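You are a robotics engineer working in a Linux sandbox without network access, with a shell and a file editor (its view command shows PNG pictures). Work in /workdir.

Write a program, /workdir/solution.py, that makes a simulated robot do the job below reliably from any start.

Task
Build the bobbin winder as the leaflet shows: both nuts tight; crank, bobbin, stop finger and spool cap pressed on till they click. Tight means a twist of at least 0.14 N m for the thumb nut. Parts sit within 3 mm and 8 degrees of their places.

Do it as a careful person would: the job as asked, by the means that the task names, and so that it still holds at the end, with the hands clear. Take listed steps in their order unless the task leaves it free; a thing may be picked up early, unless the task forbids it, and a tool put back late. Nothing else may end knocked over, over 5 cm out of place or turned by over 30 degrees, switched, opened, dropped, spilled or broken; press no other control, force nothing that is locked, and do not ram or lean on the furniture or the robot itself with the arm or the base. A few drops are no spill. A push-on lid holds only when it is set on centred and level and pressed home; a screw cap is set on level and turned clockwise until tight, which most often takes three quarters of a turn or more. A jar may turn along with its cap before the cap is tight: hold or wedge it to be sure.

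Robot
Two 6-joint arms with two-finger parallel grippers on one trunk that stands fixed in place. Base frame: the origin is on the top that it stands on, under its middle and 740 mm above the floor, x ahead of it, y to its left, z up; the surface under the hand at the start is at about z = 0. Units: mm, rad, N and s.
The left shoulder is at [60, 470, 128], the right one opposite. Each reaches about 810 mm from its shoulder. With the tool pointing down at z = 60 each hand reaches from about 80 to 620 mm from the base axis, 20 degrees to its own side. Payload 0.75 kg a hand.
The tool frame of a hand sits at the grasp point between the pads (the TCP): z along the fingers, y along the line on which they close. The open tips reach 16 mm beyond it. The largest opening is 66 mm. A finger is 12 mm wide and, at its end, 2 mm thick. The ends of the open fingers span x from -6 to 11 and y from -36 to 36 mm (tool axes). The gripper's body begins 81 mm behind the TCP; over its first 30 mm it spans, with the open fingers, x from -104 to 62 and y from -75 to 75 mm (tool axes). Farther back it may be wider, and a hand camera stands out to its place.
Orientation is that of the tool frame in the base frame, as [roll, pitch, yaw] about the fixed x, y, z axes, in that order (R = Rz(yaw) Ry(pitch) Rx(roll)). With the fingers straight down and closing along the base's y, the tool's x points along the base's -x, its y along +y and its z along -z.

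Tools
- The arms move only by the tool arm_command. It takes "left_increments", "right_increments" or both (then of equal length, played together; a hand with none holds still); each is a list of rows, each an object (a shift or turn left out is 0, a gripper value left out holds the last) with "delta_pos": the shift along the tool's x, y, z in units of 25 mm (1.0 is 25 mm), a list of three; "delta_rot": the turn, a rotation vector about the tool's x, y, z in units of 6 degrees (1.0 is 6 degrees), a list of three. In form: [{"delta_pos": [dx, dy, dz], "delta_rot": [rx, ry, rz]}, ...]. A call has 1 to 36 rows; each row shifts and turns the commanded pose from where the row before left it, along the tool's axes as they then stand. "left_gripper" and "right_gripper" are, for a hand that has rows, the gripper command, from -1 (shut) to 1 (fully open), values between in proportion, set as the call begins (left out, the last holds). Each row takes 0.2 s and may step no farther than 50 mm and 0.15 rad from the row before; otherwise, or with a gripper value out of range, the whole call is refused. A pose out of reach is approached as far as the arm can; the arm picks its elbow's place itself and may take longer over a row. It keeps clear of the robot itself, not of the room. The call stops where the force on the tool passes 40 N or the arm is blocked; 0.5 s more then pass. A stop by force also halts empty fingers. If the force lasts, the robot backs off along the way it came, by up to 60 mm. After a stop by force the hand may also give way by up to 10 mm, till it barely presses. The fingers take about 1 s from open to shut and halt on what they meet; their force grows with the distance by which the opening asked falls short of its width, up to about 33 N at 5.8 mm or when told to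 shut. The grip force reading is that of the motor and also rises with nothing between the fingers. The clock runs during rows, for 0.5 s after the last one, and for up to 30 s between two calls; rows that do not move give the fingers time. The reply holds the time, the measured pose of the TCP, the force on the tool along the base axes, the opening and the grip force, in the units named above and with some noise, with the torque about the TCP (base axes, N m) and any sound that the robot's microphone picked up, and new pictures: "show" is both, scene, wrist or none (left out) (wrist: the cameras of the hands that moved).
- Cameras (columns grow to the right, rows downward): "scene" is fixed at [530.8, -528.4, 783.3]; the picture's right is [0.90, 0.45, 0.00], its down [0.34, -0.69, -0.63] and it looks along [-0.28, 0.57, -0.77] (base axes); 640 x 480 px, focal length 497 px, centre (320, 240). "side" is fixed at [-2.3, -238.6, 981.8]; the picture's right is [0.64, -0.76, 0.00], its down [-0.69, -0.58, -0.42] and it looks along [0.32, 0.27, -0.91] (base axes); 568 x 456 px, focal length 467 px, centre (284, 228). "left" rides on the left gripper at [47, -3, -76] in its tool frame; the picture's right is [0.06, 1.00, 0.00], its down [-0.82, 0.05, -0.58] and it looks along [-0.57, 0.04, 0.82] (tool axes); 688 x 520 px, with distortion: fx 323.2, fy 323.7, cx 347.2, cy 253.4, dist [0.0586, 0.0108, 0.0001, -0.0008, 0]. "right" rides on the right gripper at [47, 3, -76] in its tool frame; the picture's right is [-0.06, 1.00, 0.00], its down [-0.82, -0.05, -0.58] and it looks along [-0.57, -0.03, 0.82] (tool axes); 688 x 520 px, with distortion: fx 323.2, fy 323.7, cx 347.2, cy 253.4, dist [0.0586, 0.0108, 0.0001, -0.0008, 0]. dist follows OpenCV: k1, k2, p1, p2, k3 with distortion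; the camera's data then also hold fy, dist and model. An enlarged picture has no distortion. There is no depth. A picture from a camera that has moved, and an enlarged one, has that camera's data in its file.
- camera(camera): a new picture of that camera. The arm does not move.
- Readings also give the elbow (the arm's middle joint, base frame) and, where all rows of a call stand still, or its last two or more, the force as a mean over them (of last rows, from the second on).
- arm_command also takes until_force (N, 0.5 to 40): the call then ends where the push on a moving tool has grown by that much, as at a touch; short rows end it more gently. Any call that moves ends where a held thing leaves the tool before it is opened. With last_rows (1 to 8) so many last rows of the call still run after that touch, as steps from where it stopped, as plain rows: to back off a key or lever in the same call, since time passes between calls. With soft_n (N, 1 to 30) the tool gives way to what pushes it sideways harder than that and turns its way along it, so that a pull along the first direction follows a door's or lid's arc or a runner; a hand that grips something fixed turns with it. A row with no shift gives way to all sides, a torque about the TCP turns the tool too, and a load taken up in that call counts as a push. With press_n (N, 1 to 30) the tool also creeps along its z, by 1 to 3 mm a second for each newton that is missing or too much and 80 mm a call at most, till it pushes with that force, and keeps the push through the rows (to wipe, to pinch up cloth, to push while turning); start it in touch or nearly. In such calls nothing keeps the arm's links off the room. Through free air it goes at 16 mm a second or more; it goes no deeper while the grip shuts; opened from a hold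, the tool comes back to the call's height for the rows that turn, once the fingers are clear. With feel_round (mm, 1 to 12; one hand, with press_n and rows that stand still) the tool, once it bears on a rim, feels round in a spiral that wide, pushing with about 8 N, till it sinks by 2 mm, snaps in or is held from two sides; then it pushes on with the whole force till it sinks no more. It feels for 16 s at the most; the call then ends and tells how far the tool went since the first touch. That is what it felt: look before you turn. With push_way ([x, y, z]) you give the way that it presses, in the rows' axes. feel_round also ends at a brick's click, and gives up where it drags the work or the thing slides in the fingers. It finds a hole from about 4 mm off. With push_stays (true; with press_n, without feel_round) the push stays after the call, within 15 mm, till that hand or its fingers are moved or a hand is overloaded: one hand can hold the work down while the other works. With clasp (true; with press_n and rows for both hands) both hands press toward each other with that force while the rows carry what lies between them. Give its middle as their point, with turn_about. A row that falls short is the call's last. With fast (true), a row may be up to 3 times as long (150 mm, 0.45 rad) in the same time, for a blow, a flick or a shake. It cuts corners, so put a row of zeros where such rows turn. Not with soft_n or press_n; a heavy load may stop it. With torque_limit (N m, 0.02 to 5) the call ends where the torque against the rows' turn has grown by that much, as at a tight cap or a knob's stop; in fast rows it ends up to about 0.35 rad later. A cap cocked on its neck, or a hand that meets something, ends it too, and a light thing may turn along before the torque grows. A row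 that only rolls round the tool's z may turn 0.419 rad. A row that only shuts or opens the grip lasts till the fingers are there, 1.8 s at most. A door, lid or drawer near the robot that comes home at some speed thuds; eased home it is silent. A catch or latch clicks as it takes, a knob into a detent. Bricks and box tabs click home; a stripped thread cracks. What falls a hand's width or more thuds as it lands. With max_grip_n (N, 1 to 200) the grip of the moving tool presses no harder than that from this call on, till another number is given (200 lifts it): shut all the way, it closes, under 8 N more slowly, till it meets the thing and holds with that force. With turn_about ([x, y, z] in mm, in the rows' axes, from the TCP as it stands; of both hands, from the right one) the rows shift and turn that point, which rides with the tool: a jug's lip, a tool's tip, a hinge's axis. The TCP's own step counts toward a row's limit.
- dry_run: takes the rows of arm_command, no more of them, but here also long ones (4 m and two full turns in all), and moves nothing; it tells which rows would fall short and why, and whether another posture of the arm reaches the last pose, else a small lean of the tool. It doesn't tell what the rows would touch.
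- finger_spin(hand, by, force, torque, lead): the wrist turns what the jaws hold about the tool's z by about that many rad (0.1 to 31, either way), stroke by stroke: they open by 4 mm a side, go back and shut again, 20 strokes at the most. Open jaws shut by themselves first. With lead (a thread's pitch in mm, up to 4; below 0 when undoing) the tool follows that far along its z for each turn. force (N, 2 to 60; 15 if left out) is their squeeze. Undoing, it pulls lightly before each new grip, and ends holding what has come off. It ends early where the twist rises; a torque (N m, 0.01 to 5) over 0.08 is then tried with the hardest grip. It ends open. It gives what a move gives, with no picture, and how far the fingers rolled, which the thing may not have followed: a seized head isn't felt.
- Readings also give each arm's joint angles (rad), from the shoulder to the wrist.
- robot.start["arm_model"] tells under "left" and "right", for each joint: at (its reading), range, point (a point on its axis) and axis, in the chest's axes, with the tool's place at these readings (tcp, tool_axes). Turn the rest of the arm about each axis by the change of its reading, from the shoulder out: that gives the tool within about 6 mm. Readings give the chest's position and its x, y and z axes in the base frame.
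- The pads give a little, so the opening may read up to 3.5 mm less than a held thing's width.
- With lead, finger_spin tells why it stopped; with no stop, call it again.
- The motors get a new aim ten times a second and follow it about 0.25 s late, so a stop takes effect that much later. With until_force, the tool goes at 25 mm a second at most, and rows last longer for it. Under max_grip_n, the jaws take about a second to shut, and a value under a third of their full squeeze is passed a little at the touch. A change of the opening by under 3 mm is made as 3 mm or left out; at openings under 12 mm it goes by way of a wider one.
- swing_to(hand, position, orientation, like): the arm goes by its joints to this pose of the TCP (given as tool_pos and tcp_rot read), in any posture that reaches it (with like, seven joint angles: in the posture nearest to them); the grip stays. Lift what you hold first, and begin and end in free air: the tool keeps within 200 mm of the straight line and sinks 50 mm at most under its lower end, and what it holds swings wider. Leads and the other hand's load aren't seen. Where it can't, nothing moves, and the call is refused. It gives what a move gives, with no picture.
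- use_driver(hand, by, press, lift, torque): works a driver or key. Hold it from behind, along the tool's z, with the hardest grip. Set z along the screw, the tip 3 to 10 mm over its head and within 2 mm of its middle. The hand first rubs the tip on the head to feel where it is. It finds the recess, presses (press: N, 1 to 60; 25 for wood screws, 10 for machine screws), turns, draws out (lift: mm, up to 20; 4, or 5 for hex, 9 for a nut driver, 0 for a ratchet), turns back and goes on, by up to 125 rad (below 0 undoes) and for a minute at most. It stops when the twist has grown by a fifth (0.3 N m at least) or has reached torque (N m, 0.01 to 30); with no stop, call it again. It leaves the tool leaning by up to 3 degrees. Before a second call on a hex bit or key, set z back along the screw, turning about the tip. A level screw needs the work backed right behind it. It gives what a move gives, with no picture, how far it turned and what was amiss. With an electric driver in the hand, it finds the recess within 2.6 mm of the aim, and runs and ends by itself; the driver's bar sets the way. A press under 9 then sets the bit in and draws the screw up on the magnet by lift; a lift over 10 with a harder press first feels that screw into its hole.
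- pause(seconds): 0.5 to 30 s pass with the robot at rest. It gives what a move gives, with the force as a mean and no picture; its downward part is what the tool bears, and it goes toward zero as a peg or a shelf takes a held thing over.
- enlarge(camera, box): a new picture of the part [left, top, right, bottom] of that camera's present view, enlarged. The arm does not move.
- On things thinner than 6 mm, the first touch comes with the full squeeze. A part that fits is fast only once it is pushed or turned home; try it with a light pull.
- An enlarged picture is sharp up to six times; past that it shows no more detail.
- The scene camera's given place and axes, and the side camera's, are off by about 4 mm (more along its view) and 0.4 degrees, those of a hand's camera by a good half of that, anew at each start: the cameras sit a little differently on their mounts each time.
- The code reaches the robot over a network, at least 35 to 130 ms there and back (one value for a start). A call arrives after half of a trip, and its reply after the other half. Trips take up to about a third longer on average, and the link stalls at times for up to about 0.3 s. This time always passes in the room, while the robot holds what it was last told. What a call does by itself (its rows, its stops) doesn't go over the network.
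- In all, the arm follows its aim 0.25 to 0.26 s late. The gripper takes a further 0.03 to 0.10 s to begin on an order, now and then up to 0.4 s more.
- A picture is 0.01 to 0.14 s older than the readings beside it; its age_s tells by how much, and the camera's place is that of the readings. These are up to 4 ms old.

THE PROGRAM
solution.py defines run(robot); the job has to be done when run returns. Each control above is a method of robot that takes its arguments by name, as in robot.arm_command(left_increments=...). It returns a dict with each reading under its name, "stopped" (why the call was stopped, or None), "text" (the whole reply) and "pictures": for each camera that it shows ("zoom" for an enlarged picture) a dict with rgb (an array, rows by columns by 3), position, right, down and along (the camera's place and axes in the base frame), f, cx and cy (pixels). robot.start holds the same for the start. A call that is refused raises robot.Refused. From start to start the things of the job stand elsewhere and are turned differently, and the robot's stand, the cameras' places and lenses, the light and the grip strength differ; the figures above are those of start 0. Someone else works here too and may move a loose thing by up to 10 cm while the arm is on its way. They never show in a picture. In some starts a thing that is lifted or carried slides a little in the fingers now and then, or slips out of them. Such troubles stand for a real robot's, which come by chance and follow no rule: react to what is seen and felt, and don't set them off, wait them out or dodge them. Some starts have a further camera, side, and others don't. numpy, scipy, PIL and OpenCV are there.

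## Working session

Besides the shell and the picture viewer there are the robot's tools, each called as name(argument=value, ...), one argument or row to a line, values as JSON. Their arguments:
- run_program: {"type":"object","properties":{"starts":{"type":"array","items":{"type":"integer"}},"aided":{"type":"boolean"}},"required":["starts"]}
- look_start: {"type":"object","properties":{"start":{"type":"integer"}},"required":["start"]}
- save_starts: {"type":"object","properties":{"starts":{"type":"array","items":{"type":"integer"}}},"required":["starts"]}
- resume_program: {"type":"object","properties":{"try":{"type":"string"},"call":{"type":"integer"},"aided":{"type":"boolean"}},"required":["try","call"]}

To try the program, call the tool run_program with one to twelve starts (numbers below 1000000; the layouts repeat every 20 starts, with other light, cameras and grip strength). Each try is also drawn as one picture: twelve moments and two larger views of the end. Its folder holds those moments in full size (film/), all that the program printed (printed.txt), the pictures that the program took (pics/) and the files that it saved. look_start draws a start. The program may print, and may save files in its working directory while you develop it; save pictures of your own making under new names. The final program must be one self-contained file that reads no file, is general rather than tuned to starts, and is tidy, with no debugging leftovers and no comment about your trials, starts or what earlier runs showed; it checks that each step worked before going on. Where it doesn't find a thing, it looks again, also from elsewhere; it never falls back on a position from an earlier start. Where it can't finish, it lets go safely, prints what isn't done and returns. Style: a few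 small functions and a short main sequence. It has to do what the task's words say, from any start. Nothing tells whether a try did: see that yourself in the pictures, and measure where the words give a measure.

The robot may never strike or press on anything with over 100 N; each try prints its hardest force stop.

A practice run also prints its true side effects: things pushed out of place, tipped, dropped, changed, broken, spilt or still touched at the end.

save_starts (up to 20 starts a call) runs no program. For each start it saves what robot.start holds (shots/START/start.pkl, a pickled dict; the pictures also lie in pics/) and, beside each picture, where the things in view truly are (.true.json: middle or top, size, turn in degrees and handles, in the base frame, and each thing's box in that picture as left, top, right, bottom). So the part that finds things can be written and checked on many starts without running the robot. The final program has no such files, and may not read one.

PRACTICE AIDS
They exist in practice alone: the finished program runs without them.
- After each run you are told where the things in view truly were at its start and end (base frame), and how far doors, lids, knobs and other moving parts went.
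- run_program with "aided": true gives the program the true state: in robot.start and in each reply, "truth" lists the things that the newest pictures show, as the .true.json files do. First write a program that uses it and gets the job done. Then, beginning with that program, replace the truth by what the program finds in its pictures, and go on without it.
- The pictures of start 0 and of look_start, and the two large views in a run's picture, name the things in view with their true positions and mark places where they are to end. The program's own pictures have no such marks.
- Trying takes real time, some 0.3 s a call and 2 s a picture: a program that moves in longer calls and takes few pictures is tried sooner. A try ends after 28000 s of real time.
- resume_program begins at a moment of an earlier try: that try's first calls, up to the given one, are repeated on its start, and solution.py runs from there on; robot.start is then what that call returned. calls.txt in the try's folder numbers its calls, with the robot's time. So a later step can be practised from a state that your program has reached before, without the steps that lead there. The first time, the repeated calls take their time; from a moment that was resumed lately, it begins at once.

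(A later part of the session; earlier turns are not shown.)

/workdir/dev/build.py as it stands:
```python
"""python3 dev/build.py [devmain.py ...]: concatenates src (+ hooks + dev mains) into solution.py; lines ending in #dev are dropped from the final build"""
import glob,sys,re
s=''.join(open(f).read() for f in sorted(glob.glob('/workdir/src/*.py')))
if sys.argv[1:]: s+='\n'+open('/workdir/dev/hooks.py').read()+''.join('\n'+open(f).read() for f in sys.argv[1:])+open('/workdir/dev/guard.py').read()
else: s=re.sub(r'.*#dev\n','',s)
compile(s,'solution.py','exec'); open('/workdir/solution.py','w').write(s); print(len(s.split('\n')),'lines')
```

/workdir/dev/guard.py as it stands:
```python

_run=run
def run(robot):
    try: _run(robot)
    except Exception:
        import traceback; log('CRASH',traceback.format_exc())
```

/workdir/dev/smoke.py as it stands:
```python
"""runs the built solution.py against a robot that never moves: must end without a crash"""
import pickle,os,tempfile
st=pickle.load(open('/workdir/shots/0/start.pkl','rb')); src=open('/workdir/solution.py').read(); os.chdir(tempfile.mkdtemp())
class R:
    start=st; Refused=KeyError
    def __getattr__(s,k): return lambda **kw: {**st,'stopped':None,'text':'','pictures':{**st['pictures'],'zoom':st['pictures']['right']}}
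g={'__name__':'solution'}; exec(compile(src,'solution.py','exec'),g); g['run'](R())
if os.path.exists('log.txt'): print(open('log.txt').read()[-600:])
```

```bash
cd /workdir && sed -n 520,1060p solution.py
```

```text
FINGER = np.array([(7.4, 0, 16.3), (-2, -0.1, 16.1), (-18.3, 4.6, -29), (15.6, 19.1, -21.9),
                   (7.9, 3.1, 15.1)])


class Trouble(Exception):
    """A step did not work, and may be tried again."""


class Failure(Exception):
    """The job cannot be finished."""


def hand_at(tip, yaw, lean=0.0, roll=0.0):
    """The hand's pose with its fingertips at a point. At yaw 0 its camera looks along x; a
    positive lean points the fingers back, a positive roll to the left."""
    turn = Rotation.from_euler("ZXY", (yaw, roll, lean)).as_matrix()
    return pose(tip, turn @ DOWN) @ pose(-TIP)


def fingers(width):
    return [(FINGER + (0, width / 2, 0)) * (1, side, 1) for side in (1, -1)]


def row(T, step):
    """The row of a command that nudges the hand on from T."""
    shift, turn = step.reshape(2, 3) @ T[:3, :3]
    return {"delta_pos": (shift / 25).tolist(), "delta_rot": (turn / np.radians(6)).tolist()}


class Arm:
    """One arm. q holds its true joint angles, aim the angles that the robot was last told, and
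    root the step from where the robot reckons the arm to stand to where it does."""

    def __init__(self, robot, side):
        start, model = robot.start, robot.start["arm_model"][side]
        chest = pose(start["chest position"], np.transpose(start["chest axes"]))
        self.robot, self.side, self.sign = robot, side, 1 if side == "left" else -1
        self.zero, self.limits = np.array(model["at"])[JOINTS], np.array(model["range"])[JOINTS]
        self.points = apply(chest, model["point"])[JOINTS]
        self.axes = unit(np.array(model["axis"])[JOINTS] @ chest[:3, :3].T)
        tool_axes = Rotation.from_matrix(np.transpose(model["tool_axes"])).as_matrix()
        self.tool = chest @ pose(model["tcp"], tool_axes)
        self.shoulder, self.spin = self.points[1], np.sign(self.axes[5] @ self.tool[:3, 2])
        self.offsets, self.trim, self.read = np.zeros(6), np.zeros((2, 6)), self.zero
        self.root, self.clicked, self.adrift = np.eye(4), False, False
        self.note(start)
        self.aim = self.read
        view = View(start["pictures"][side])
        self.given_mount = inv(self.hand) @ view.T
        self.mount = self.find_mount(view)

    def chain(self, q):
        """The hand's pose at these angles, and its step for each joint's turn."""
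        T, points, axes = self.root, [], []
        for point, axis, angle in zip(self.points, self.axes, q - self.zero):
            points.append(apply(T, point))
            axes.append(T[:3, :3] @ axis)
            turn = cv2.Rodrigues(axis * angle)[0]
            T = T @ pose(point - turn @ point, turn)
        T = T @ self.tool
        return T, np.c_[np.cross(axes, T[:3, 3] - points), axes].T

    def solve(self, T, q):
        """The angles near q that bring the hand to T, or as near as they can."""
        lever = np.array([1, 1, 1, 200, 200, 200])
        for _ in range(25):
            now, slope = self.chain(q)
            miss, slope = gap(T, now) * lever, slope * lever[:, None]
            if np.abs(miss).max() < 0.01:
                break
            step = np.linalg.solve(slope.T @ slope + 4 * np.eye(6), slope.T @ miss)
            q = q + step * min(1, 0.4 / np.abs(step).max())
        return q

    def posture(self, T):
        """The elbow-up angles for a pose, or None where it is out of easy reach."""
        was, out = self.tool[:2, 3] - self.shoulder[:2], apply(T, (0, 0, -200))[:2] - self.shoulder[:2]
        swing = wrap(np.arctan2(out[1], out[0]) - np.arctan2(was[1], was[0])) * self.axes[0, 2]
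        q = np.array([wrap(self.zero[0] + swing), 0.2, 1.3, 0, 1.6, 0])
        q[5] = wrap(yaw_of(T) - yaw_of(self.chain(q)[0])) * self.axes[5, 2]
        q = self.solve(T, q)
        q[5] = wrap(q[5])
        free = np.minimum(q - self.limits[:, 0], self.limits[:, 1] - q).min() > 0.1
        easy = q[1] > -0.6 and q[2] > 0.3 and q[4] > 0.3 and abs(q[3]) < 1.5
        return q if free and easy and norm(gap(T, self.chain(q)[0])) < 0.1 else None

    @property
    def q(self):
        return self.read + self.offsets

    @property
    def hand(self):
        return self.chain(self.q)[0]

    @property
    def tips(self):
        return apply(self.hand, TIP)

    @property
    def parked(self):
        return self.hand[1, 3] * self.sign > 350 and self.hand[2, 3] > 150

    def note(self, reply):
        """Takes in the readings of a reply."""
        self.reply, self.width = reply, reply[f"{self.side}_width"]
        self.force = np.array(reply[f"{self.side}_ft_force"])
        self.twist = reply[f"{self.side}_ft_torque"][2]
        self.clicked |= any(sound in reply.get("text", "") for sound in ("snap", "click"))
        turn = Rotation.from_euler("xyz", reply[f"{self.side}_tcp_rot"]).as_matrix()
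        self.read = self.solve(self.root @ pose(reply[f"{self.side}_tool_pos"], turn),
                               np.array(reply[f"{self.side}_joint angles"])[JOINTS])
        if "out of reach" in reply.get("text", ""):
            self.aim, self.adrift = self.read - self.lag(self.q, 0), True
        if reply.get("stopped"):
            self.aim = self.read

    def sync(self):
        """Tells the robot afresh, in free air, where the hand is to be."""
        aim = self.read - self.lag(self.q, 0)
        T = inv(self.root) @ self.chain(aim)[0]
        self.note(self.robot.swing_to(
            hand=self.side, position=T[:3, 3].tolist(), like=np.insert(aim, 2, 0).tolist(),
            orientation=Rotation.from_matrix(T[:3, :3]).as_euler("xyz").tolist()))
        self.aim, self.adrift = aim, False

    def lag(self, q, way):
        """How far friction and weight keep each joint from its aim as it moves up or down."""
        reach = norm(apply(self.chain(q)[0], (0, 0, -100))[:2] - self.shoulder[:2])
        rising, falling = self.trim + 1e-3 * np.array([[-3, 2, -2, -3.5, -3, -3.5],
                                                       [3, 0.08 * reach, 12, 3.5, 4, 3.5]])
        return (rising + falling) / 2 + way * (rising - falling) / 2

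    def follow(self, path, free=True, **options):
        """Drives the joints along a path, each led by its lag. Long free moves teach the lag."""
        aims, last, way, run = [], self.q, np.zeros(6), np.zeros(6)
        for q in path:
            step = np.where(np.abs(q - last) > 1e-3, q - last, 0)
            run = np.where(step * way < 0, 0, run) + np.abs(step)
            way, last = np.where(step, np.sign(step), way), last + step
            for to in [q] if aims else [self.q, q]:
                aims.append(np.where(way, to - self.offsets - self.lag(to, way), self.aim))
        self.send(aims, **options)
        if free and self.adrift:
            self.sync()
        elif free:
            miss = np.clip(self.q - path[-1], -0.01, 0.01) * (run > 0.015)
            self.trim += miss * (0.25 + 0.15 * np.array([way, -way]))

    def rest(self, **options):
        """Eases the shoulder and the elbow, so that the hand stays where it is."""
        eased = self.read - self.lag(self.q, 0)
        self.send([np.r_[self.aim[0], eased[1:3], self.aim[3:]]], **options)

    def hover(self, T, point, height, tolerance):
        """Comes to rest at a height from which the shoulder alone brings a point of the hand to
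        its place at T. The joints stick and slip, so each is run up anew till it stops right."""
        q = self.solve(T, self.q)
        arc = np.eye(6)[1] / self.chain(q)[1][2, 1]
        self.follow([q + arc * (height + above) for above in (8, 8, 5, 2, 0)])
        self.rest()
        runs, tried = np.array([0.011, 0, 0, 0, 0.024, 0.014]), np.zeros(6, bool)
        for _ in range(12):
            hand, slope = self.chain(self.q)
            slope[:3] += np.cross(slope[3:].T, hand[:3, :3] @ point).T
            slope = slope[[0, 1, 2, 5]] * [[1], [1], [1], [50]] * [1, 1, 0, 0, 1, 1]
            miss = np.r_[apply(T, point) - apply(hand, point), 50 * gap(T, hand)[5]]
            step = np.linalg.solve(slope.T @ slope + np.diag([400, 400, 1, 1, 900, 100]), slope.T @ miss)
            step *= min(1, 0.03 / max(np.abs(step).max(), 1e-9))
            off = (norm(slope * step, axis=0) > tolerance) & (runs > 0)
            if not off.any():
                return
            aim = np.where(tried, self.aim + 0.6 * step, self.read + step - self.lag(self.q, 1))
            aim, tried = np.where(off, aim, self.aim), tried | off
            self.send([aim - share * runs * off for share in (1, 1, 0.5, 0.2, 0)])

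    def sink(self, z, slack=0.8, firmest=5):
        """Lowers the hand by the shoulder alone to a height, and tells whether it got there.
        Where something holds it up, its aim goes at most firmest mm beyond it."""
        arc = np.eye(6)[1] / self.chain(self.q)[1][2, 1]
        beyond = 0
        while self.hand[2, 3] > z + slack and beyond < firmest:
            was = self.hand[2, 3]
            step = min(was - z + beyond, firmest + 3 - 1.5 * min(beyond, 2))
            start = np.where(arc, self.read - self.lag(self.q, 1), self.aim)
            self.send([start - arc * step * share for share in (0.2, 0.5, 0.8, 1, 1)])
            beyond = max(step - (was - self.hand[2, 3]), beyond + 0.5 * (was - self.hand[2, 3] < 0.5))
        return self.hand[2, 3] <= z + slack

    def press(self, force):
        """Pushes straight down, ever harder, till it hears a click or pushes with that force."""
        slope = self.chain(self.q)[1]
        rise = slope[2] + np.cross(slope[3:].T, self.tips - self.hand[:3, 3])[:, 2]
        way = rise / STIFFNESS / (rise @ (rise / STIFFNESS))
        for _ in range(10):
            step = np.clip((force - self.force[2]) / 3.5, 1.5, 9)
            self.send([self.aim - way * step * share for share in (0.3, 0.6, 1, 1, 1)], may_stop=True)
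            if self.clicked or self.reply["stopped"] or self.force[2] > force:
                return

    def send(self, aims, may_stop=False, **options):
        """Sends the aims as rows, in as many calls as they need."""
        rows, last = [], self.chain(self.aim)[0]
        for T in (self.chain(aim)[0] for aim in aims):
            step = gap(T, last)
            count = int(max(norm(step[:3]) / 48, norm(step[3:]) / 0.145)) + 1
            for _ in range(count):
                rows.append(row(last, step / count))
                last = nudged(last, step / count)
        self.aim = aims[-1]
        for first in range(0, len(rows), 36):
            self.note(self.robot.arm_command(
                **{f"{self.side}_increments": rows[first:first + 36]}, **options))
            if self.reply["stopped"] and not may_stop:
                raise Trouble(self.reply["stopped"])

    def admits(self, T):
        """Whether the robot lets the hand come to T, and a little nearer to its own shoulder."""
        inward = (self.shoulder - T[:3, 3]) * (1, 1, 0)
        if norm(inward) > 260:
            return True
        q = self.solve(pose(6 * unit(inward)) @ T, self.posture(T)) - self.offsets
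        poses = [self.chain(self.aim + share * (q - self.aim))[0] for share in np.linspace(0, 1, 5)]
        rows = [row(a, gap(b, a)) for a, b in zip(poses, poses[1:])]
        return "body" not in self.robot.dry_run(**{f"{self.side}_increments": rows})["text"]

    def line(self, q, T, pace=30):
        """Angles that take the hand from q straight to T."""
        start, end = self.chain(q)[0], self.posture(T)
        if end is None:
            end = self.solve(T, q)
            if norm(gap(T, self.chain(end)[0])) > 2 or np.abs(end - q).max() > 0.6:
                raise Trouble("out of reach")
        count = int(max(norm(T[:3, 3] - start[:3, 3]) / pace, np.abs(end - q).max() / 0.12)) + 1
        path = [q]
        for share in np.arange(1, count + 1) / count:
            turn = self.chain(q + share * (end - q))[0][:3, :3]
            path.append(self.solve(pose(start[:3, 3] + share * (T - start)[:3, 3], turn), path[-1]))
        return path[1:]

    def go(self, *poses, pace=30, **options):
        path = [self.q]
        for T in poses:
            path += self.line(path[-1], T, pace)
        self.follow(path[1:], **options)

    def rise(self, height, pace=6):
        """Lifts the hand straight up, as far as the arm allows."""
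        path = [self.q]
        for share in np.linspace(0, 1, int(abs(height) / pace) + 2)[1:]:
            q = self.solve(lifted(self.hand, share * height), path[-1])
            path.append(q if q[1] > -0.9 and q[2] > 0.15 else path[-1])
        self.follow(path[1:], free=False)

    def grip(self, width, force=200):
        self.send([self.aim], max_grip_n=force, **{f"{self.side}_gripper": width / 33 - 1})

    @property
    def wrist(self):
        """How far the wrist is turned clockwise, as the hand sees it."""
        return self.spin * self.q[5]

    def roll(self, angle, pace=0.4, **options):
        """Turns the wrist alone, and tells whether it was stopped."""
        count = int(abs(angle) / pace) + 1
        rows = [{"delta_rot": [0, 0, angle / count / np.radians(6)]}] * count
        self.aim = self.aim + np.eye(6)[5] * self.spin * angle
        self.note(self.robot.arm_command(**{f"{self.side}_increments": rows}, **options))
        return bool(self.reply["stopped"])

    def find_mount(self, view):
        """The camera's true pose in the hand, from where it sees the fingers."""
        view.T = self.given_mount
        rows = np.vstack([segment(corners[a], corners[b], 1.5)[1:-1]
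                          for corners in fingers(self.width) for a, b in ((0, 1), (1, 2), (4, 3))])
        fit = fit_edges([view], lambda _, T: moved(T, rows), np.eye(4), leeway(4, 0.2),
                        (4, 3, 2, 1, 0.5, 0.3), view.eye)
        return inv(fit.T) @ view.T

    def view(self, picture):
        """A picture of this hand's camera, blind where the fingers are."""
        view, blind = View(picture), np.zeros(picture["rgb"].shape[:2], np.uint8)
        self.read = self.solve(self.root @ view.T @ inv(self.given_mount), self.read)
        view.T = self.mount
        for (near, far, far_root, root, outer), side in zip(fingers(self.width), (60, -60)):
            corners = [far, near, outer, root, root + (1, side, 0), far_root + (0, side, -25),
                       1.45 * far_root - 0.45 * far]
            rim = np.linspace(corners, np.roll(corners, -1, 0), 6, axis=1).reshape(-1, 3)
            cv2.fillPoly(blind, [view.pixels(rim).round().astype(np.int32)], 1)
        view.blind = cv2.dilate(blind, np.ones((int(view.f[0] / 130) * 2 + 3,) * 2)) > 0
        view.T = self.hand @ self.mount
        return view

    def look(self):
        self.rest(show="wrist")
        return self.view(self.reply["pictures"][self.side])

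    def zoom(self, view, points):
        """An enlarged picture of the part of a wide view that holds these points."""
        pixels = np.clip(view.pixels(points), 0, view.size)
        low, high = pixels.min(0), pixels.max(0)
        size = view.size * np.clip(((high - low + 24) / view.size).max(), 1 / 6, 0.9)
        corner = np.clip((low + high - size) / 2, 0, view.size - size)
        box = np.r_[corner, corner + size].astype(int).tolist()
        return self.view(self.robot.enlarge(camera=self.side, box=box)["pictures"]["zoom"])

    def viewpoint(self, target, distance, *turn):
        """The pose from which the camera has a point in the clear upper part of its picture."""
        T = hand_at((0, 0, 0), *turn)
        return pose(target - apply(T @ self.mount, distance * unit(np.array([0, -0.45, 1])))) @ T

# ------------------------------------------------------------------ keeping clear of things

FIXTURES = [Solid([(51, 0), (51, 48), (47, 48), (47, 65), (34, 65), (34, 85)]), block(0, 0, 28, 28, 0, 105),
            *(Solid([(28, 0), (28, z + 20)], 24 - 0.3 * z) for z in range(100, 520, 20)),
            *(Solid([(108, 0), (108, 22), (72, 22), (72, 90), (45, 90), (45, 500)], 60, y)
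              for y in (470, -470))]
LEAFLET = [block(89 + z / 4, 0, 89 - z / 4, 212, 0, z + 14) for z in range(0, 266, 14)]
# Layers of the gripper's body: back, front, half width, place along the tool, points across.
BODY = [(42, 68, 14, -64, 4), (-28, 40, 75, -78, 12), (-28, 40, 75, -108, 3), (-110, -28, 26, -95, 10),
        (-110, 38, 26, -138, 3), (-38, 38, 38, -180, 2), (-38, 38, 38, -230, 2)]
CELL, GRID_FROM, GRID_SIZE = 2, np.array([-300, -800]), (600, 800)


def hand_cloud(width):
    """Points on the fingers and on the underside of the gripper's body."""
    z = np.r_[16:-22:-3, -22:-81:-8]
    far, near, inner, outer = (np.interp(-z, (-16, 22, 48), ends) for ends in
                               ((-2, -16, -30), (8, 16, 33), (0, 4, 5), (3, 19, 26)))
    finger = np.vstack([np.c_[x, y + width / 2, z] for x in np.linspace(far, near, 4) for y in (inner, outer)])
    body = [(x, y, z) for back, front, half, z, count in BODY
            for x in np.linspace(back, front, count) for y in np.linspace(-half, half, 2 * count)]
    return np.vstack([finger, finger * (1, -1, 1), body])


class Relief:
    """How high things stand on the table, each widened by a margin, which may be negative."""

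    def __init__(self, things, margin):
        patches = []
        for shape, T in things:
            for solid in shape:
                for span in zip(solid.profile, solid.profile[1:]):
                    points = apply(T, cloud([solid._replace(profile=span)], 4 + 30 * (solid.hx > 30)))
                    cells = ((points[:, 1::-1] - GRID_FROM[::-1]) / CELL).round().astype(np.int32)
                    patches.append((points[:, 2].max(), cv2.convexHull(cells)))
        grid = np.zeros(GRID_SIZE, np.float32)
        for top, hull in sorted(patches, key=lambda patch: patch[0]):
            cv2.fillConvexPoly(grid, hull, float(top))
        disc = cv2.getStructuringElement(cv2.MORPH_ELLIPSE, (2 * int(abs(margin) / CELL) + 1,) * 2)
        self.grid = (cv2.erode if margin < 0 else cv2.dilate)(grid, disc)

    def depth(self, points):
        """How far the points would have to rise to be clear."""
        cells = np.clip(((points[:, :2] - GRID_FROM) / CELL).round(), 0, np.subtract(GRID_SIZE, 1))
        return (self.grid[tuple(cells.astype(int).T)] - points[:, 2]).max()


def within_reach(arm, T):
    """T, shifted toward or away from the shoulder where the arm could not get there."""
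    wrist = apply(T, (0, 0, -200)) - arm.shoulder
    out = norm(wrist[:2])
    limits = min(0.95 * wrist[2], 260), np.sqrt(max(598 ** 2 - wrist[2] ** 2, 0))
    return pose(np.r_[wrist[:2] * (np.clip(out, *limits) / out - 1), 0]) @ T


def route(arm, stops, relief, points, headroom):
    """Poses along straight lines through the stops, raised over what stands in the way."""
    path = [arm.q]
    for T in stops:
        path += arm.line(path[-1], T, 12)
    poses = [arm.chain(q)[0] for q in path]
    level = np.array([T[2, 3] for T in poses])
    need = level + [max(relief.depth(apply(T, points)) + headroom, 0) for T in poses]
    need = np.where(need > level, need, 0)
    need = np.maximum(level, np.maximum(need, np.maximum(np.r_[need[1:], 0], np.r_[0, need[:-1]])))
    need = np.minimum(np.maximum.accumulate(need), np.maximum.accumulate(need[::-1])[::-1])
    return path, [pose((0, 0, rise)) @ T for T, rise in zip(poses, need - level)], need.max()


def best_route(arm, T, things, points):
    """The lowest route to T, straight or by the middle of the arm's side, with all the margin it can have."""
    vias = [pose((250, 230 * arm.sign, 76), turn[:3, :3]) for turn in (arm.hand, T)]
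    vias = [via for via in vias if arm.posture(via) is not None]
    for margin in (12, 6, 0):
        relief = Relief(things, margin)
        ways = [route(arm, [T], relief, points, 14)]
        if ways[0][2] > max(T[2, 3], arm.hand[2, 3], 190) + 10:
            ways += [route(arm, [via, T], relief, points, 14) for via in vias]
        seeds, poses, top = min(ways, key=lambda way: way[2])
        if top < max(T[2, 3] + 50, arm.hand[2, 3] + 50, 300):
            return seeds, poses
    raise Trouble("no way there")


def travel(arm, T, things, load=np.zeros((0, 3)), **options):
    """Takes the hand to T, over or round the things. load holds points in the hand's frame."""
    seeds, poses = best_route(arm, T, things, np.vstack([hand_cloud(arm.width), load]))
    poses = [arm.hand] + [within_reach(arm, raised) for raised in poses] + [T]
    seeds = [seeds[0]] + seeds + [seeds[-1]]
    steps = [gap(b, a) for a, b in zip(poses, poses[1:])]
    clock = np.r_[0, np.cumsum([max(norm(s[:3]) / 25, norm(s[3:]) / 0.12, 1e-6) for s in steps])]
    path = []
    for tick in np.linspace(0, clock[-1], int(clock[-1]) + 2)[1:]:
        k = min(np.searchsorted(clock, tick), len(steps)) - 1
        share = (tick - clock[k]) / (clock[k + 1] - clock[k])
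        path.append(arm.solve(nudged(poses[k], share * steps[k]), seeds[k]))
    arm.follow(path, **options)

# ------------------------------------------------------------------ learning the arms' errors

# Of the six joints' readings, and of the place and tilt of the arm's foot.
LIKELY_ERRORS = np.array([0.025, 0.012, 0.015, 0.06, 0.035, 0.04, 5, 3, 0.7, 0.003, 0.003])


def tints(view):
    """The picture's colours as shares of the table's colour."""
    rgb = cv2.GaussianBlur(view.rgb, (0, 0), 0.8)
    some = rgb[::4, ::4][~view.blind[::4, ::4]]
    light = some.sum(1)
    return rgb / np.median(some[light > 0.75 * np.percentile(light, 70)], axis=0)


def spot_base(view):
    """A first pose of the base from its green patch, or None."""
    r, g, b = np.moveaxis(tints(view), -1, 0)
    green = ((g > 1.2 * r + 0.01) & (g > 0.92 * b) & (g < 0.8) & ~view.blind).astype(np.uint8)
    patches = [view.on_level(c[:, 0], 14)[:, :2].astype(np.float32)
               for c in cv2.findContours(green, cv2.RETR_EXTERNAL, cv2.CHAIN_APPROX_NONE)[0]]
    patches = [p for p in patches if 60 < p[:, 0].mean() < 460 and abs(p[:, 1].mean()) < 300]
    patch = max(patches, key=cv2.contourArea, default=None)
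    if patch is None or cv2.contourArea(patch) < 4000:
        return None
    centre, size, angle = cv2.minAreaRect(patch)
    return upright(*centre, 0, (np.radians(angle) + np.pi / 2 * (size[0] < size[1])) % np.pi - np.pi / 2)


def bare_base(view, T):
    return view.edges(BASE, T, 1)


def fit_base(view, guesses, scales, edges=bare_base):
    """The best fit of the base to a view whose camera may be far off."""
    fits = []
    for T in guesses:
        T = fit_edges([view], lambda v, T: v.edges(BASE[:1], T, 2), T, leeway(10, 4), scales, view.eye).T
        fits.append(fit_edges([view], edges, T, leeway(5, 2), (2, 1.5, 1, 0.5, 0.3), view.eye))
    return max(fits, key=lambda fit: fit.share)


def reconcile(arms, sights, base):
    """Sets the arms' errors so that all sights agree on one base, and gives its pose."""
    def placed(p):
        for arm, errors in zip(arms, p[3:].reshape(2, -1) * LIKELY_ERRORS):
            arm.offsets = errors[:6]
            arm.root = nudged(np.eye(4), np.r_[errors[6:], 0], arm.shoulder)
        return upright(p[0], p[1], 0, p[2])

    def misses(p):
        T = placed(p)
        return np.concatenate([p[3:]] + [weight @ gap(arm.chain(read + arm.offsets)[0] @ arm.mount, T @ seen)
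                                         for arm, read, seen, weight in sights])

    start = np.r_[base[:2, 3], yaw_of(base), np.zeros(2 * len(LIKELY_ERRORS))]
    return placed(least_squares(misses, start, x_scale="jac", loss="soft_l1", f_scale=2).x)


def sight_of(arm, view, fit):
    """What a view of the base tells about the arm. The view is then in the base's frame."""
    view.T, spread = inv(fit.T) @ view.T, fit.spread + leeway(0.5, 0.1) ** 2
    return arm, arm.read, view.T, np.linalg.cholesky(np.linalg.inv(spread)).T


def find_leaflet(views):
    """The pose of the leaflet behind the base, and how well its border matches there."""
    corners = np.array([(133, -210, 266), (0, -210, 0), (0, 210, 0), (133, 210, 266)], float)
    border = np.vstack([segment(a, b, 6) for a, b in zip(corners, corners[1:])])

    def edges(view, T):
        rows = moved(T, border)
        return rows[view.sees(rows[:, :3])]

    guesses = [upright(x, y, 0, yaw) for x in (230, 260, 290) for y in range(-90, 91, 30)
               for yaw in np.linspace(-0.1, 0.1, 11)]
    return best_match(views, edges, guesses, 15, 3)


UNKNOWN = [(FIXTURES + [block(250, 0, 400, 700, 0, 95)], np.eye(4))]


def park(arm, things=UNKNOWN):
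    arm.sync()
    travel(arm, hand_at((300, 380 * arm.sign, 170), 0), things)


def first_sight(arm, edges=bare_base, least=0.68):
    """Looks for the base from high above till its whole shape fits."""
    spots = [(250, 0), (150, 0), (350, 0), (250, 120 * arm.sign)] * 3
    target, yaw = spots.pop(0), 0.0
    for _ in range(10):
        T = arm.viewpoint(np.r_[target, 16], 340, yaw, 0.1, -0.4 * arm.sign)
        if arm.posture(T) is not None:
            arm.go(T)
        view = arm.look()
        guess = spot_base(view)
        if guess is not None:
            fit = fit_base(view, [guess, guess @ upright(0, 0, 0, np.pi)], (6, 4, 3), edges)
            if fit.share > least:
                return view, fit
        if guess is None or norm(guess[:2, 3] - target) < 15:
            target = spots.pop(0)
        else:
            target, yaw = guess[:2, 3], yaw_of(guess)
    raise Failure("the base was not found")


def calibrate(arms):
    """Finds the base and the leaflet, and by looking from several postures the arms' errors."""
    sights, leaflets = [], []
    for arm in arms:
        view, fit = first_sight(arm)
        sights.append(sight_of(arm, view, fit))
        views, base = [view], reconcile(arms, sights, fit.T)
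        for distance, yaw, lean, roll in ((210, 0, -0.1, 0.1), (230, 0.9, -0.45, 0), (290, 1.6, -0.55, 0),
                                          (220, 1.2, 0, 0), (220, -0.5, -0.1, 0.3), (200, 0.2, 0.1, 0)):
            T = arm.viewpoint(apply(base, (0, 0, 16)), distance, -yaw * arm.sign, lean, -roll * arm.sign)
            if arm.posture(T) is not None:
                arm.go(T)
                view = arm.look()
                fit = fit_base(view, [base], (4, 3))
                if fit.share > 0.68:
                    sights.append(sight_of(arm, view, fit))
                    views.append(view)
                    base = reconcile(arms, sights, base)
        leaflets.append(find_leaflet(views))
        park(arm)
    return base, base @ max(leaflets, key=lambda found: found[1])[0]

# ------------------------------------------------------------------ choosing arm, grasp and goal

# The grasp is the hand's pose in the part's frame. The goal is the part's pose: in the base's
# frame if it is the seat, else at a free place on the table.
```

```bash
cd /workdir && sed -n 1060,1485p solution.py
```

```text
# frame if it is the seat, else at a free place on the table.
Plan = namedtuple("Plan", "arm grasp goal seated")
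# A hold pinches the part at a point where it is that wide. A cramped one opens the fingers less,
# goes less deep and may brush the neighbours.
Hold = namedtuple("Hold", "point width yaws cramped", defaults=[False])
SHIFTS = [(PLATE, [(x, 0, 0) for x in (-35, 35, -65, 65)]), (PIN, [(0, 0, z) for z in (-22, 18, -44)]),
          (GUIDE, [(0, 0, -18)])]
ALL_WAYS = np.arange(24) * np.pi / 12
RAISING = -0.75, 0.75  # the leans with which a part can be both taken lying and put upright


def opening(width, cramped=False):
    return width + (6 if cramped else 11)


def holds(part):
    """The ways in which the fingers can pinch a part as it now lies, the best first."""
    yaws = part.yaws or ALL_WAYS
    if askew(part.T) and (part.lying or not part.yaws):
        yaws = np.add(ALONG, np.arctan2(part.T[2, 1], part.T[2, 0]))
    usual = [Hold((0, 0, part.pinch), part.width, yaws)]
    if part.lying and not askew(part.T) and not part.yaws:
        radius, z = max(part.shape[0].profile, key=lambda point: point[0])
        usual = [Hold((0, 0, z + 1.5), 2 * radius, yaws)]
    if part.shape is STOP:
        usual = [*usual, Hold((8.35, 0, part.pinch), 30.7, ACROSS)][part.lying:]
    if part.shape is CRANK and part.lying:
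        usual = [Hold((33.1, 0, 19), 14.2, ACROSS)]
    shifts = [(0, 0, 0), *next((shifts for shape, shifts in SHIFTS if shape is part.shape), [])]
    return usual + [hold._replace(point=np.add(hold.point, shift), cramped=True) for hold in usual for shift in shifts]


def grasps(part, leans):
    """Grasps that lean so far from the part's axis, none deeper than what it lies on allows."""
    found, floor = [], 0 if part.rest else part.lowest(part.T)
    depth = 1.5 if part.hold.cramped else 3 if part.lying else 5
    for grasp in (hand_at(part.hold.point, yaw, lean) for lean in leans for yaw in part.hold.yaws):
        hand = part.T @ grasp
        space = (apply(hand, FINGER[:2])[:, 2].min() - floor - 0.3) / max(-hand[2, 2], 0.3)
        found.append(grasp @ pose((1.0 * (part.shape is NUT), 0, min(depth, space))))
    return found


def cheapest(options):
    """The pair of cost and option with the least cost; the option is None if none is possible."""
    cost, option = min(options, key=lambda pair: pair[0], default=(np.inf, None))
    return cost, option if cost < np.inf else None


class Room:
    """Tells how easily an arm can have its hand at a pose on a part. After setbacks it judges
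    with some caprice, so that other ways get their turn."""

    def __init__(self, bench, part):
        self.reliefs = [Relief(bench.things(part), margin) for margin in (0, 4, 10)]
        self.points = hand_cloud(opening(part.hold.width, part.hold.cramped))
        self.overlap = 8 if part.hold.cramped else 2
        self.caprice, self.dice = min(0.6 * part.setbacks, 2.4), np.random.default_rng(part.setbacks)

    def cost(self, arm, T, rise=45, bend=0.5):
        """The hand has to rise from T, and the elbow should then still be bent so far."""
        depths = [relief.depth(apply(T, self.points)) - self.overlap for relief in self.reliefs]
        q = arm.posture(T) if depths[0] < 0 else None
        above = None if q is None else arm.posture(lifted(T, rise))
        if above is None:
            return np.inf
        strain = np.maximum([0.8 - q[2], bend - above[2], -0.4 - q[1]], 0) @ (3, 15, 3)
        crowding = 3 * (depths[1] > 0) + 0.7 * (depths[2] > 0)
        return 0.1 * abs(q[5]) + abs(q[3]) + strain + crowding + self.caprice * self.dice.random()

    def takes(self, arm, T, grasps):
        """The costs and grasps with which the arm can take a part at T, the easiest first."""
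        options = sorted(((self.cost(arm, T @ grasp), grasp) for grasp in grasps), key=lambda pair: pair[0])
        return ((cost, grasp) for cost, grasp in options if cost < np.inf and arm.admits(T @ grasp))

    def take(self, arm, T, grasps):
        return next(self.takes(arm, T, grasps), (np.inf, None))

    def put(self, arm, grasp, goals, *needs):
        return cheapest((self.cost(arm, goal @ grasp, *needs), goal) for goal in goals)


def direct_plan(bench, part, room):
    """The best way to take a part straight to its seat, and its cost."""
    best = np.inf, None
    yaws = ALONG if part.shape is GUIDE and part.setbacks else [0] if part.yaws else ALL_WAYS
    seats = [bench.base @ part.seat @ upright(0, 0, 0, yaw) for yaw in yaws]
    for lean in RAISING if part.lying else [0] if part.shape is NUT else [0, -0.15, 0.15, -0.3, 0.3]:
        for arm in bench.arms if best[0] > 8 * abs(lean) + 0.5 else []:
            for cost, grasp in islice(room.takes(arm, part.T, grasps(part, [lean])), 2 if part.yaws else 1):
                more, goal = room.put(arm, grasp, seats, part.lead + 30, 0.95 if part.shape is NUT else 0.68)
                if goal is not None:
                    plan = Plan(arm, grasp, inv(bench.base) @ goal, True)
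                    best = cheapest([best, (cost + more + 8 * abs(lean), plan)])
    return best


def free_places(bench, part, arm):
    """Clear places on the table in easy reach of an arm; first those that suit the arm nearest
    to the part's seat as well."""
    seat = (bench.base @ part.seat)[:3, 3]
    nearest = min((other.shoulder for other in bench.arms), key=lambda point: norm(point - seat))
    relief = Relief(bench.things(part), min(norm(part.points[:, :2], axis=1).max(), 45) + 20)

    def handy(place, shoulder):
        return 260 < norm((place - shoulder)[:2]) < 550

    def detour(place):
        return norm(place - part.T[:3, 3]) + norm(place - seat) + 0.7 * norm(place - nearest)

    places = [np.array([x, y, 0.0]) for x in range(60, 440, 20) for y in range(-400, 401, 20)]
    places = [place for place in places if relief.depth(place[None]) <= 0 and handy(place, arm.shoulder)]
    return sorted(places, key=lambda place: (not handy(place, nearest), detour(place)))


def standing_plan(bench, part, arm, grasp, room, limit, attitude=np.eye(4), then=None):
    """A way, cheaper than the limit, to put the part on a free place in this attitude, and if
    asked so that one of these grasps can take it then."""
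    stand = part.grounded(attitude)
    stand = lifted(stand, max(-apply(stand @ grasp, FINGER[:2])[:, 2].min(), 0))
    for place in free_places(bench, part, arm)[:180:3]:
        goals = [pose(place, yaw * UP) @ stand for yaw in ALL_WAYS[::2]]
        goals = [goal for goal in goals if room.reliefs[2].depth(apply(goal, part.points)) < 1]
        if then:
            goals = [goal for goal in goals if room.take(arm, goal, then)[0] < 0.4 * limit]
        cost, goal = room.put(arm, grasp, goals)
        if cost < limit:
            return Plan(arm, grasp, goal, False)
    return None


def raising(part):
    """The leans with which a part that lies on its side can be taken for standing it up."""
    return np.multiply(RAISING, max((tilt_of(part.T) - 0.82) / RAISING[1], 1))


def next_stage(part, grasp):
    """The attitude in which a grasp leaves the part, and the grasps that it is then ready for.
    A part that cannot be brought quite upright is let go tilted, and rights itself."""
    lean = np.pi - tilt_of(grasp)
    if not part.lying or askew(part.T) and lean < raising(part)[1] + 0.01:
        start, turn = np.eye(4), max(lean - RAISING[1], 0)
    elif askew(part.T):
        return part.T, grasps(part, raising(part))
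    else:
        start, turn = part.T, np.pi - tilt_of(list(attitudes(part))[1].attitude)
    ways = [start @ pose(turn=side * turn * grasp[:3, 1]) for side in (1, -1)]
    return min(ways, key=lambda T: (T @ grasp)[2, 2]), None


def staged_plan(bench, part, room):
    """A way to stand the part on a better place, to lay it down ready for raising, or to turn it
    from its head onto its side."""
    if not part.lying:
        groups = [{-lean, lean} for lean in (0, 0.08, 0.15, 0.3, 0.45, 0.6, 0.75)]
    elif askew(part.T):
        groups = [raising(part)] * part.stands_alone + [(-1.57, 1.57), (-1.25, 1.25, -1.9, 1.9)]
    else:
        groups = [np.add(RAISING, np.pi)]
    for limit, leans, arm in product((2.5, 6), groups, bench.arms):
        cost, grasp = room.take(arm, part.T, grasps(part, leans))
        plan = cost < limit and standing_plan(bench, part, arm, grasp, room, limit, *next_stage(part, grasp))
        if plan:
            return plan
    return None


def choose_plan(bench, part):
    """Straight to the seat where that is easy, else by way of a free place."""
    depth = bench.ground(part).depth(apply(part.T, part.points))
    if not part.rest and abs(depth) < 6:
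        part.T = lifted(part.T, depth)
    for rank, hold in enumerate(holds(part)):
        part.hold = hold
        room = Room(bench, part)
        indirect = rank or part.lying and part.stands_alone
        cost, plan = (np.inf, None) if indirect else direct_plan(bench, part, room)
        if plan is None or cost > 4 and not (part.rest or part.lying or part.moves):
            plan = staged_plan(bench, part, room) or plan
        if plan:
            return plan
    raise Trouble(f"the {part.name} is out of reach")

# ------------------------------------------------------------------ finding the parts

Suspect = namedtuple("Suspect", "thing shape attitude handicap")
TABLE_TOP = [block(0, 0, 900, 900, -1, 0)]
TABLE = np.stack(np.meshgrid(np.arange(-70, 580, CELL), np.arange(-600, 600, CELL), 0.0), -1)[:, :, 0]
# Fingertips, yaw and lean of the left hand for views that cover its half of the table.
SURVEY = [((300, 510, 220), 0), ((260, 210, 260), 0.8), ((100, 110, 260), 0), ((260, 110, 260), 1.57),
          ((260, 160, 260), 0)]
# The roll and pitch with which fallen parts come to rest, and a handicap for each: a leaning fit
# is freer than the others, while undersides and shiny flanks show their edges less.
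SIDE, HEAD, LEANING = (0, 1.57, 0), (3.14, 0, 0), (0, 0.42, 0.08)
FALLEN = [(CRANK, [(1.54, 0.08, 0), (-1.54, 0.08, 0)]), (STOP, [(1.57, 0.17, 0), (-1.57, 0.17, 0)]),
          (PLATE, [(0.42, 0, 0.08), (-0.42, 0, 0.08)]), (SPINDLE, [SIDE, (0, 1.77, 0)]),
          (NUT, [SIDE, (3.14, 0, -0.15), LEANING]), (BOBBIN, [(0, 1.57, -0.1), LEANING]),
          (HUB, [(0, 1.9, 0), HEAD, LEANING]), (CAP, [(0, 2.15, 0), HEAD, LEANING]),
          (WHEEL, [(0, 2.13, 0), LEANING]), (TYRE, [SIDE, LEANING]),
          *((shape, [SIDE]) for shape in (GUIDE, PIN, SPOOL))]


def attitudes(part):
    """The part in each way that it may rest. Untouched parts but for the crank stand upright."""
    ways = [(0, 0, 0)]
    if part.touched or part.shape is CRANK:
        ways += next((ways for shape, ways in FALLEN if shape is part.shape), [LEANING])
    for *turn, handicap in ways:
        T = pose(turn=Rotation.from_euler("xy", turn).as_matrix())
        yield Suspect(part, part.shape, part.grounded(T), handicap)


def suspects(bench):
    """All that is still to be found."""
    found = [Suspect(rest, rest.laden(), np.eye(4), 0) for rest in bench.rests if rest.T is None]
    lost = {id(part.shape): part for part in bench.parts[::-1]
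            if part.T is None and not part.rest and not part.fitted}
    return found + [suspect for part in lost.values() for suspect in attitudes(part)]


def boards(bench):
    """What the missing things may lie on, as pairs of shape and pose."""
    fallen = any(suspect.thing.touched for suspect in suspects(bench))
    raised = [(shape, T) for shape, T in bench.things() if fallen and shape in (BASE, PLATE, PIN_REST)]
    return [(TABLE_TOP, np.eye(4))] + raised


def hidden_floor(view, things, level):
    """The cells of a level floor that these things hide from the camera, with a margin."""
    mask = np.zeros(TABLE.shape[:2], np.uint8)
    for shape, T in things:
        for solid in shape:
            sight = apply(T, cloud([solid], 12)) - view.eye
            flat = view.eye[:2] + sight[:, :2] * (view.eye[2] - level) / np.maximum(-sight[:, 2:], 40)
            cells = ((flat - TABLE[0, 0, :2]) / CELL).round().astype(np.int32)
            cv2.fillConvexPoly(mask, cv2.convexHull(cells), 1)
    return cv2.dilate(mask, np.ones((7, 7))) > 0


def patches(bench, view, board, at):
    """The outlines of what the picture shows on a board besides the known things."""
    radius, level = np.add(board[0].profile[-1], (0, at[2, 3]))
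    floor = TABLE + level * UP
    things = [(shape[1:] if shape is board else shape, T) for shape, T in bench.things()]
    shade = cv2.GaussianBlur(np.log(view.rgb + 25), (0, 0), 1.2)
    slope = np.hypot(cv2.Sobel(shade, -1, 1, 0), cv2.Sobel(shade, -1, 0, 1)).max(2) / 8
    near = norm(floor - view.eye, axis=2) < min(1.6 * view.eye[2], 500)
    near &= (np.abs(apply(inv(at), floor))[..., :2] - radius + 4.5 < (board[0].hx, board[0].hy)).all(2)
    busy = (view.sample(slope, view.pixels(floor)) > 0.03) & view.sees(floor) & near
    busy = (busy & ~hidden_floor(view, things, level)).astype(np.uint8)
    busy = cv2.morphologyEx(busy, cv2.MORPH_CLOSE, np.ones((3, 3)))
    outlines = cv2.findContours(busy, cv2.RETR_EXTERNAL, cv2.CHAIN_APPROX_NONE)[0]
    outlines = [floor[line[:, 0, 1], line[:, 0, 0]].astype(np.float32) for line in outlines]
    outlines = [line for line in outlines if min(cv2.minAreaRect(line[:, :2].copy())[1]) > 9]
    return sorted(outlines, key=len, reverse=True)


def paints(view):
    """The paint that each pixel shows."""
    r, g, b = np.moveaxis(np.log(tints(view) + 0.03), -1, 0)
    return np.select([r - g > 0.4, b - r > 0.4, g - b > 0.2, g < -1.1, g > 0.1],
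                     [RED, BLUE, YELLOW, DARK, PLAIN | YELLOW], PLAIN)


def silhouette(view, shape, T):
    mask = np.zeros(view.blind.shape, np.uint8)
    for solid in shape:
        for span in zip(solid.profile, solid.profile[1:]):
            pixels = view.pixels(apply(T, cloud([solid._replace(profile=span)], 4)))
            cv2.fillConvexPoly(mask, cv2.convexHull(pixels.round().astype(np.int32)), 1)
    return mask


def blemish(view, painted, suspect, T):
    """How much speaks against a suspect at T: strange paint on it, its paint round it on the
    table, or that the picture does not show it whole. On the base it mirrors strange paint."""
    inside, points = silhouette(view, suspect.shape, T), apply(T, cloud(suspect.shape))
    rim = cv2.dilate(inside, np.ones((7, 7))) > cv2.dilate(inside, np.ones((3, 3)))
    own, raised = suspect.thing.paints, points[:, 2].min() > 6
    strange = ((painted & own == 0) & (inside > 0)).sum() / max(inside.sum(), 1)
    spilt = ((painted & own > 0) & (painted & PLAIN == 0) & rim).sum() / max(rim.sum(), 1)
    hidden = 1 - view.sees(points).mean()
    allowed = 0.4 if raised else 0.02 if own & PLAIN else 0.2
    return 2 * max(strange - allowed, 0) + max(spilt - 0.1, 0) * (not raised) + 2 * max(hidden - 0.05, 0)


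def lodged(view, ground, part, T):
    """T, brought along the line of sight till the part is clear of the ground."""
    sight = view.eye - middle_of(part.shape, T)
    poses = (pose(rise * sight / sight[2]) @ T for rise in range(0, 25, 2))
    return next((T for T in poses if ground.depth(apply(T, part.points)) < 1), T)


def match(view, patch, suspect, ground):
    """The suspect's likeliest pose in a patch, and how well its edges match there."""
    attitude = lifted(suspect.attitude, patch[0, 2])
    points = apply(attitude, cloud(suspect.shape))
    middle, radius = cv2.minEnclosingCircle(points[:, :2].astype(np.float32))
    centre, extent = cv2.minEnclosingCircle(patch[:, :2].copy())
    if not (0.3 if suspect.thing.touched else 0.55) * radius < extent < radius + 70:
        return attitude, 0
    centre = view.on_level(view.pixels(np.r_[centre, patch[0, 2]]), points[:, 2].mean())[0]
    reach = abs(extent - radius) + 8
    turns = any(solid.hx for solid in suspect.shape) or askew(attitude)
    step = max(reach / (12 if turns else 25), radius / 30, 1)
    yaws = np.linspace(0, 2 * np.pi, int(2.5 * radius / step) if turns else 1, False)
    start = pose((-middle[0], -middle[1], 0)) @ attitude

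    def edges(view, T):
        return view.edges(suspect.shape, T, max(radius / 25, 0.7))

    T = best_match([view], edges, [upright(*centre[:2], 0, yaw) @ start for yaw in yaws], reach, step)[0]
    leaning = 0.2 < tilt_of(T) < 0.8
    if suspect.thing.touched and not leaning:
        T = lodged(view, ground, suspect.thing, T)
    pivot, found = apply(T @ inv(start), (0, 0, patch[0, 2])), []
    propped = leaning or suspect.shape is PLATE
    free = leeway(3, 6) if propped else leeway((3, 3, 1.5), (0.5, 0.5, 5 * turns))
    for turn in [0, np.pi] if radius > 60 else [0]:
        guess = best_match([view], edges, [nudged(T, np.r_[0, 0, 0, 0, 0, turn], pivot)], step, step / 2)[0]
        fit = fit_edges([view], edges, guess, free, (step, step / 2, 0.5, 0.3), pivot)
        found.append(best_match([view], edges, [fit.T], 0, 0.5))
    return max(found, key=lambda pair: pair[1])


def identify(bench, wide, painted, view, patch, least):
    """Tells which missing thing a patch shows, if any, and notes its place."""
    taken, ground, best = Relief(bench.things(), 0), bench.ground(), (least, None, None)
    for suspect in suspects(bench):
        T, score = match(view, patch, suspect, ground)
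        middle = middle_of(suspect.shape, T)
        score -= suspect.handicap + 0.1 * missed(suspect.thing, middle)
        if score > best[0] and taken.depth(middle[None]) < 0:
            score -= blemish(wide, painted, suspect, T)
            best = max(best, (score, suspect.thing, T), key=lambda found: found[0])
    if best[1]:
        best[1].place(best[2])


def search(bench, arm, least):
    """Looks for the missing things among what the hand's camera shows."""
    wide, tried = arm.look(), []
    painted = paints(wide)
    while suspects(bench) and len(tried) < 20:
        fresh = [patch for board in boards(bench) for patch in patches(bench, wide, *board)
                 if all(norm(patch.mean(0) - place) > 6 for place in tried)]
        if not fresh:
            return
        tried.append(fresh[0].mean(0))
        view = arm.zoom(wide, around(fresh[0], 12))
        identify(bench, wide, painted, view, fresh[0], least)


def make_way(bench, arm):
    """Gets the other arm out of this one's way, and this one's fingers clear of things."""
    for other in bench.arms:
        if other is not arm and not other.parked:
            park(other, bench.things())
    points = apply(arm.hand, np.vstack([hand_cloud(width) for width in (0, 22, 44, 66)]))
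    depth = Relief(bench.things(), 4).depth(points)
    if depth > -4:
        arm.rise(depth + 8, 10)
    arm.sync()


def look_from(bench, arm, poses, least):
    """Searches from one pose after the other for as long as something is missing. A thing is
    taken as found where it matches at least so well."""
    things = bench.things() + UNKNOWN
    relief, points = Relief(things, 12), hand_cloud(66)
    for T in poses:
        if suspects(bench) and arm.posture(T) is not None and relief.depth(apply(T, points)) < -10:
            make_way(bench, arm)
            if arm.width < 60:
                arm.grip(66)
            travel(arm, T, things)
            search(bench, arm, least)


def survey(bench):
    """Searches the whole table, if need be again from other sides and less strictly."""
    for turn, least in ((0, 0.5), (0.6, 0.41), (-0.6, 0.35)):
        for arm in bench.arms:
            poses = [hand_at((x, y * arm.sign, z - 80 * abs(turn)), (yaw + turn) * arm.sign, 0.5)
                     for (x, y, z), yaw in SURVEY]
            look_from(bench, arm, poses, least)


def look_round(bench, spot):
    """Searches round a spot on the table from several sides."""
    arm = min(bench.arms, key=lambda arm: norm(arm.shoulder - spot))
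    ways = [[arm.viewpoint(spot, 270, yaw * arm.sign, lean) for lean in (0.4, 0.1, -0.2, -0.5, 0.7)]
            for yaw in (0, -1.57, 1.57, -0.8, 0.8, -2.4)]
    ways = [[T for T in way if arm.posture(T) is not None][:1] for way in ways]
    look_from(bench, arm, sum(ways, [])[:4], 0.43)


def look_afresh(bench, spot):
    """Searches round a spot, not trusting the places of the things there: a fall may shift them."""
    loose = bench.rests + [part for part in bench.parts if not (part.rest or part.fitted)]
    near = {thing: thing.T for thing in loose if thing.T is not None and norm(thing.T[:3, 3] - spot) < 150}
    for thing in near:
        thing.place(None)
    look_round(bench, spot)
    for thing, T in near.items():
        thing.place(T if thing.T is None else thing.T)


def find(bench, part):
    """Makes sure that the part's place is known: searches where it was last, then all over."""
    if part.T is not None and not part.rest and missed(part, middle_of(part.shape, part.T)) > 1:
        part.lose(part.T[:3, 3])
    for look in look_round, look_afresh:
        if part.T is None and part.last is not None:
            look(bench, part.last * (1, 1, 0))
    if part.T is None:
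        survey(bench)
    if part.T is None and part.rest:
        part.rest = None
        find(bench, part)
    if part.T is None:
        raise Failure(f"the {part.name} was not found")

# ------------------------------------------------------------------ measuring closely
```

```bash
cd /workdir && export OMP_NUM_THREADS=1 && python3 dev/build.py dev/m_none.py && python3 -W ignore dev/smoke.py; cat dev/resume.txt; cat dev/stats.py | head -40
```

```text
2108 lines
Stopped: the base was not found
Not fitted: drive wheel, idler hub, rubber tyre, spindle, bridge plate, thumb nut, thumb nut, bobbin, crank, stop finger, thread guide, spool pin, felt pad, thread spool, spool cap
START 02:59:28
FAILED 24 the base was not found
END 0.0

import sys,re,glob,numpy as np,collections
np.set_printoptions(precision=2,suppress=True,linewidth=200)
S=collections.defaultdict(lambda:collections.defaultdict(list))
for pat in sys.argv[1:]:
  for f in glob.glob(f'/workdir/runs/{pat}_*/log.txt'):
    name=None
    for l in open(f):
        w=l.split()
        if not w: continue
        if w[0]=='PLAN': name=re.match(r'PLAN (.*?) (left|right)',l)[1]
        m=re.search(r'\[([^\]]*)\]',l)
        if w[0] in('seen','grasp','inspect','held','base') and name:
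            v=np.array(m[1].split(),float); rest=[float(x) for x in re.findall(r'-?\d+\.\d+',l[m.end():].split('pinch')[0])]
            S[w[0]][name].append(np.r_[v,rest])
q=lambda a:np.percentile(a,[0,10,50,90,100])
for n in S['seen']:
    a,g,i,h=(np.array(S[k][n]) for k in('seen','grasp','inspect','held'))
    print('%-13s'%n,len(a),'seen',q(a[:,6])[:3],q(a[:,7])[:3],'gz',q(g[:,2]).round(1),'gxy %.1f'%np.hypot(*g[:,:2].T).max(),'w',q(g[:,6])[::2].round(1),'insp',q(i[:,6])[:3],q(i[:,7])[:3])
```

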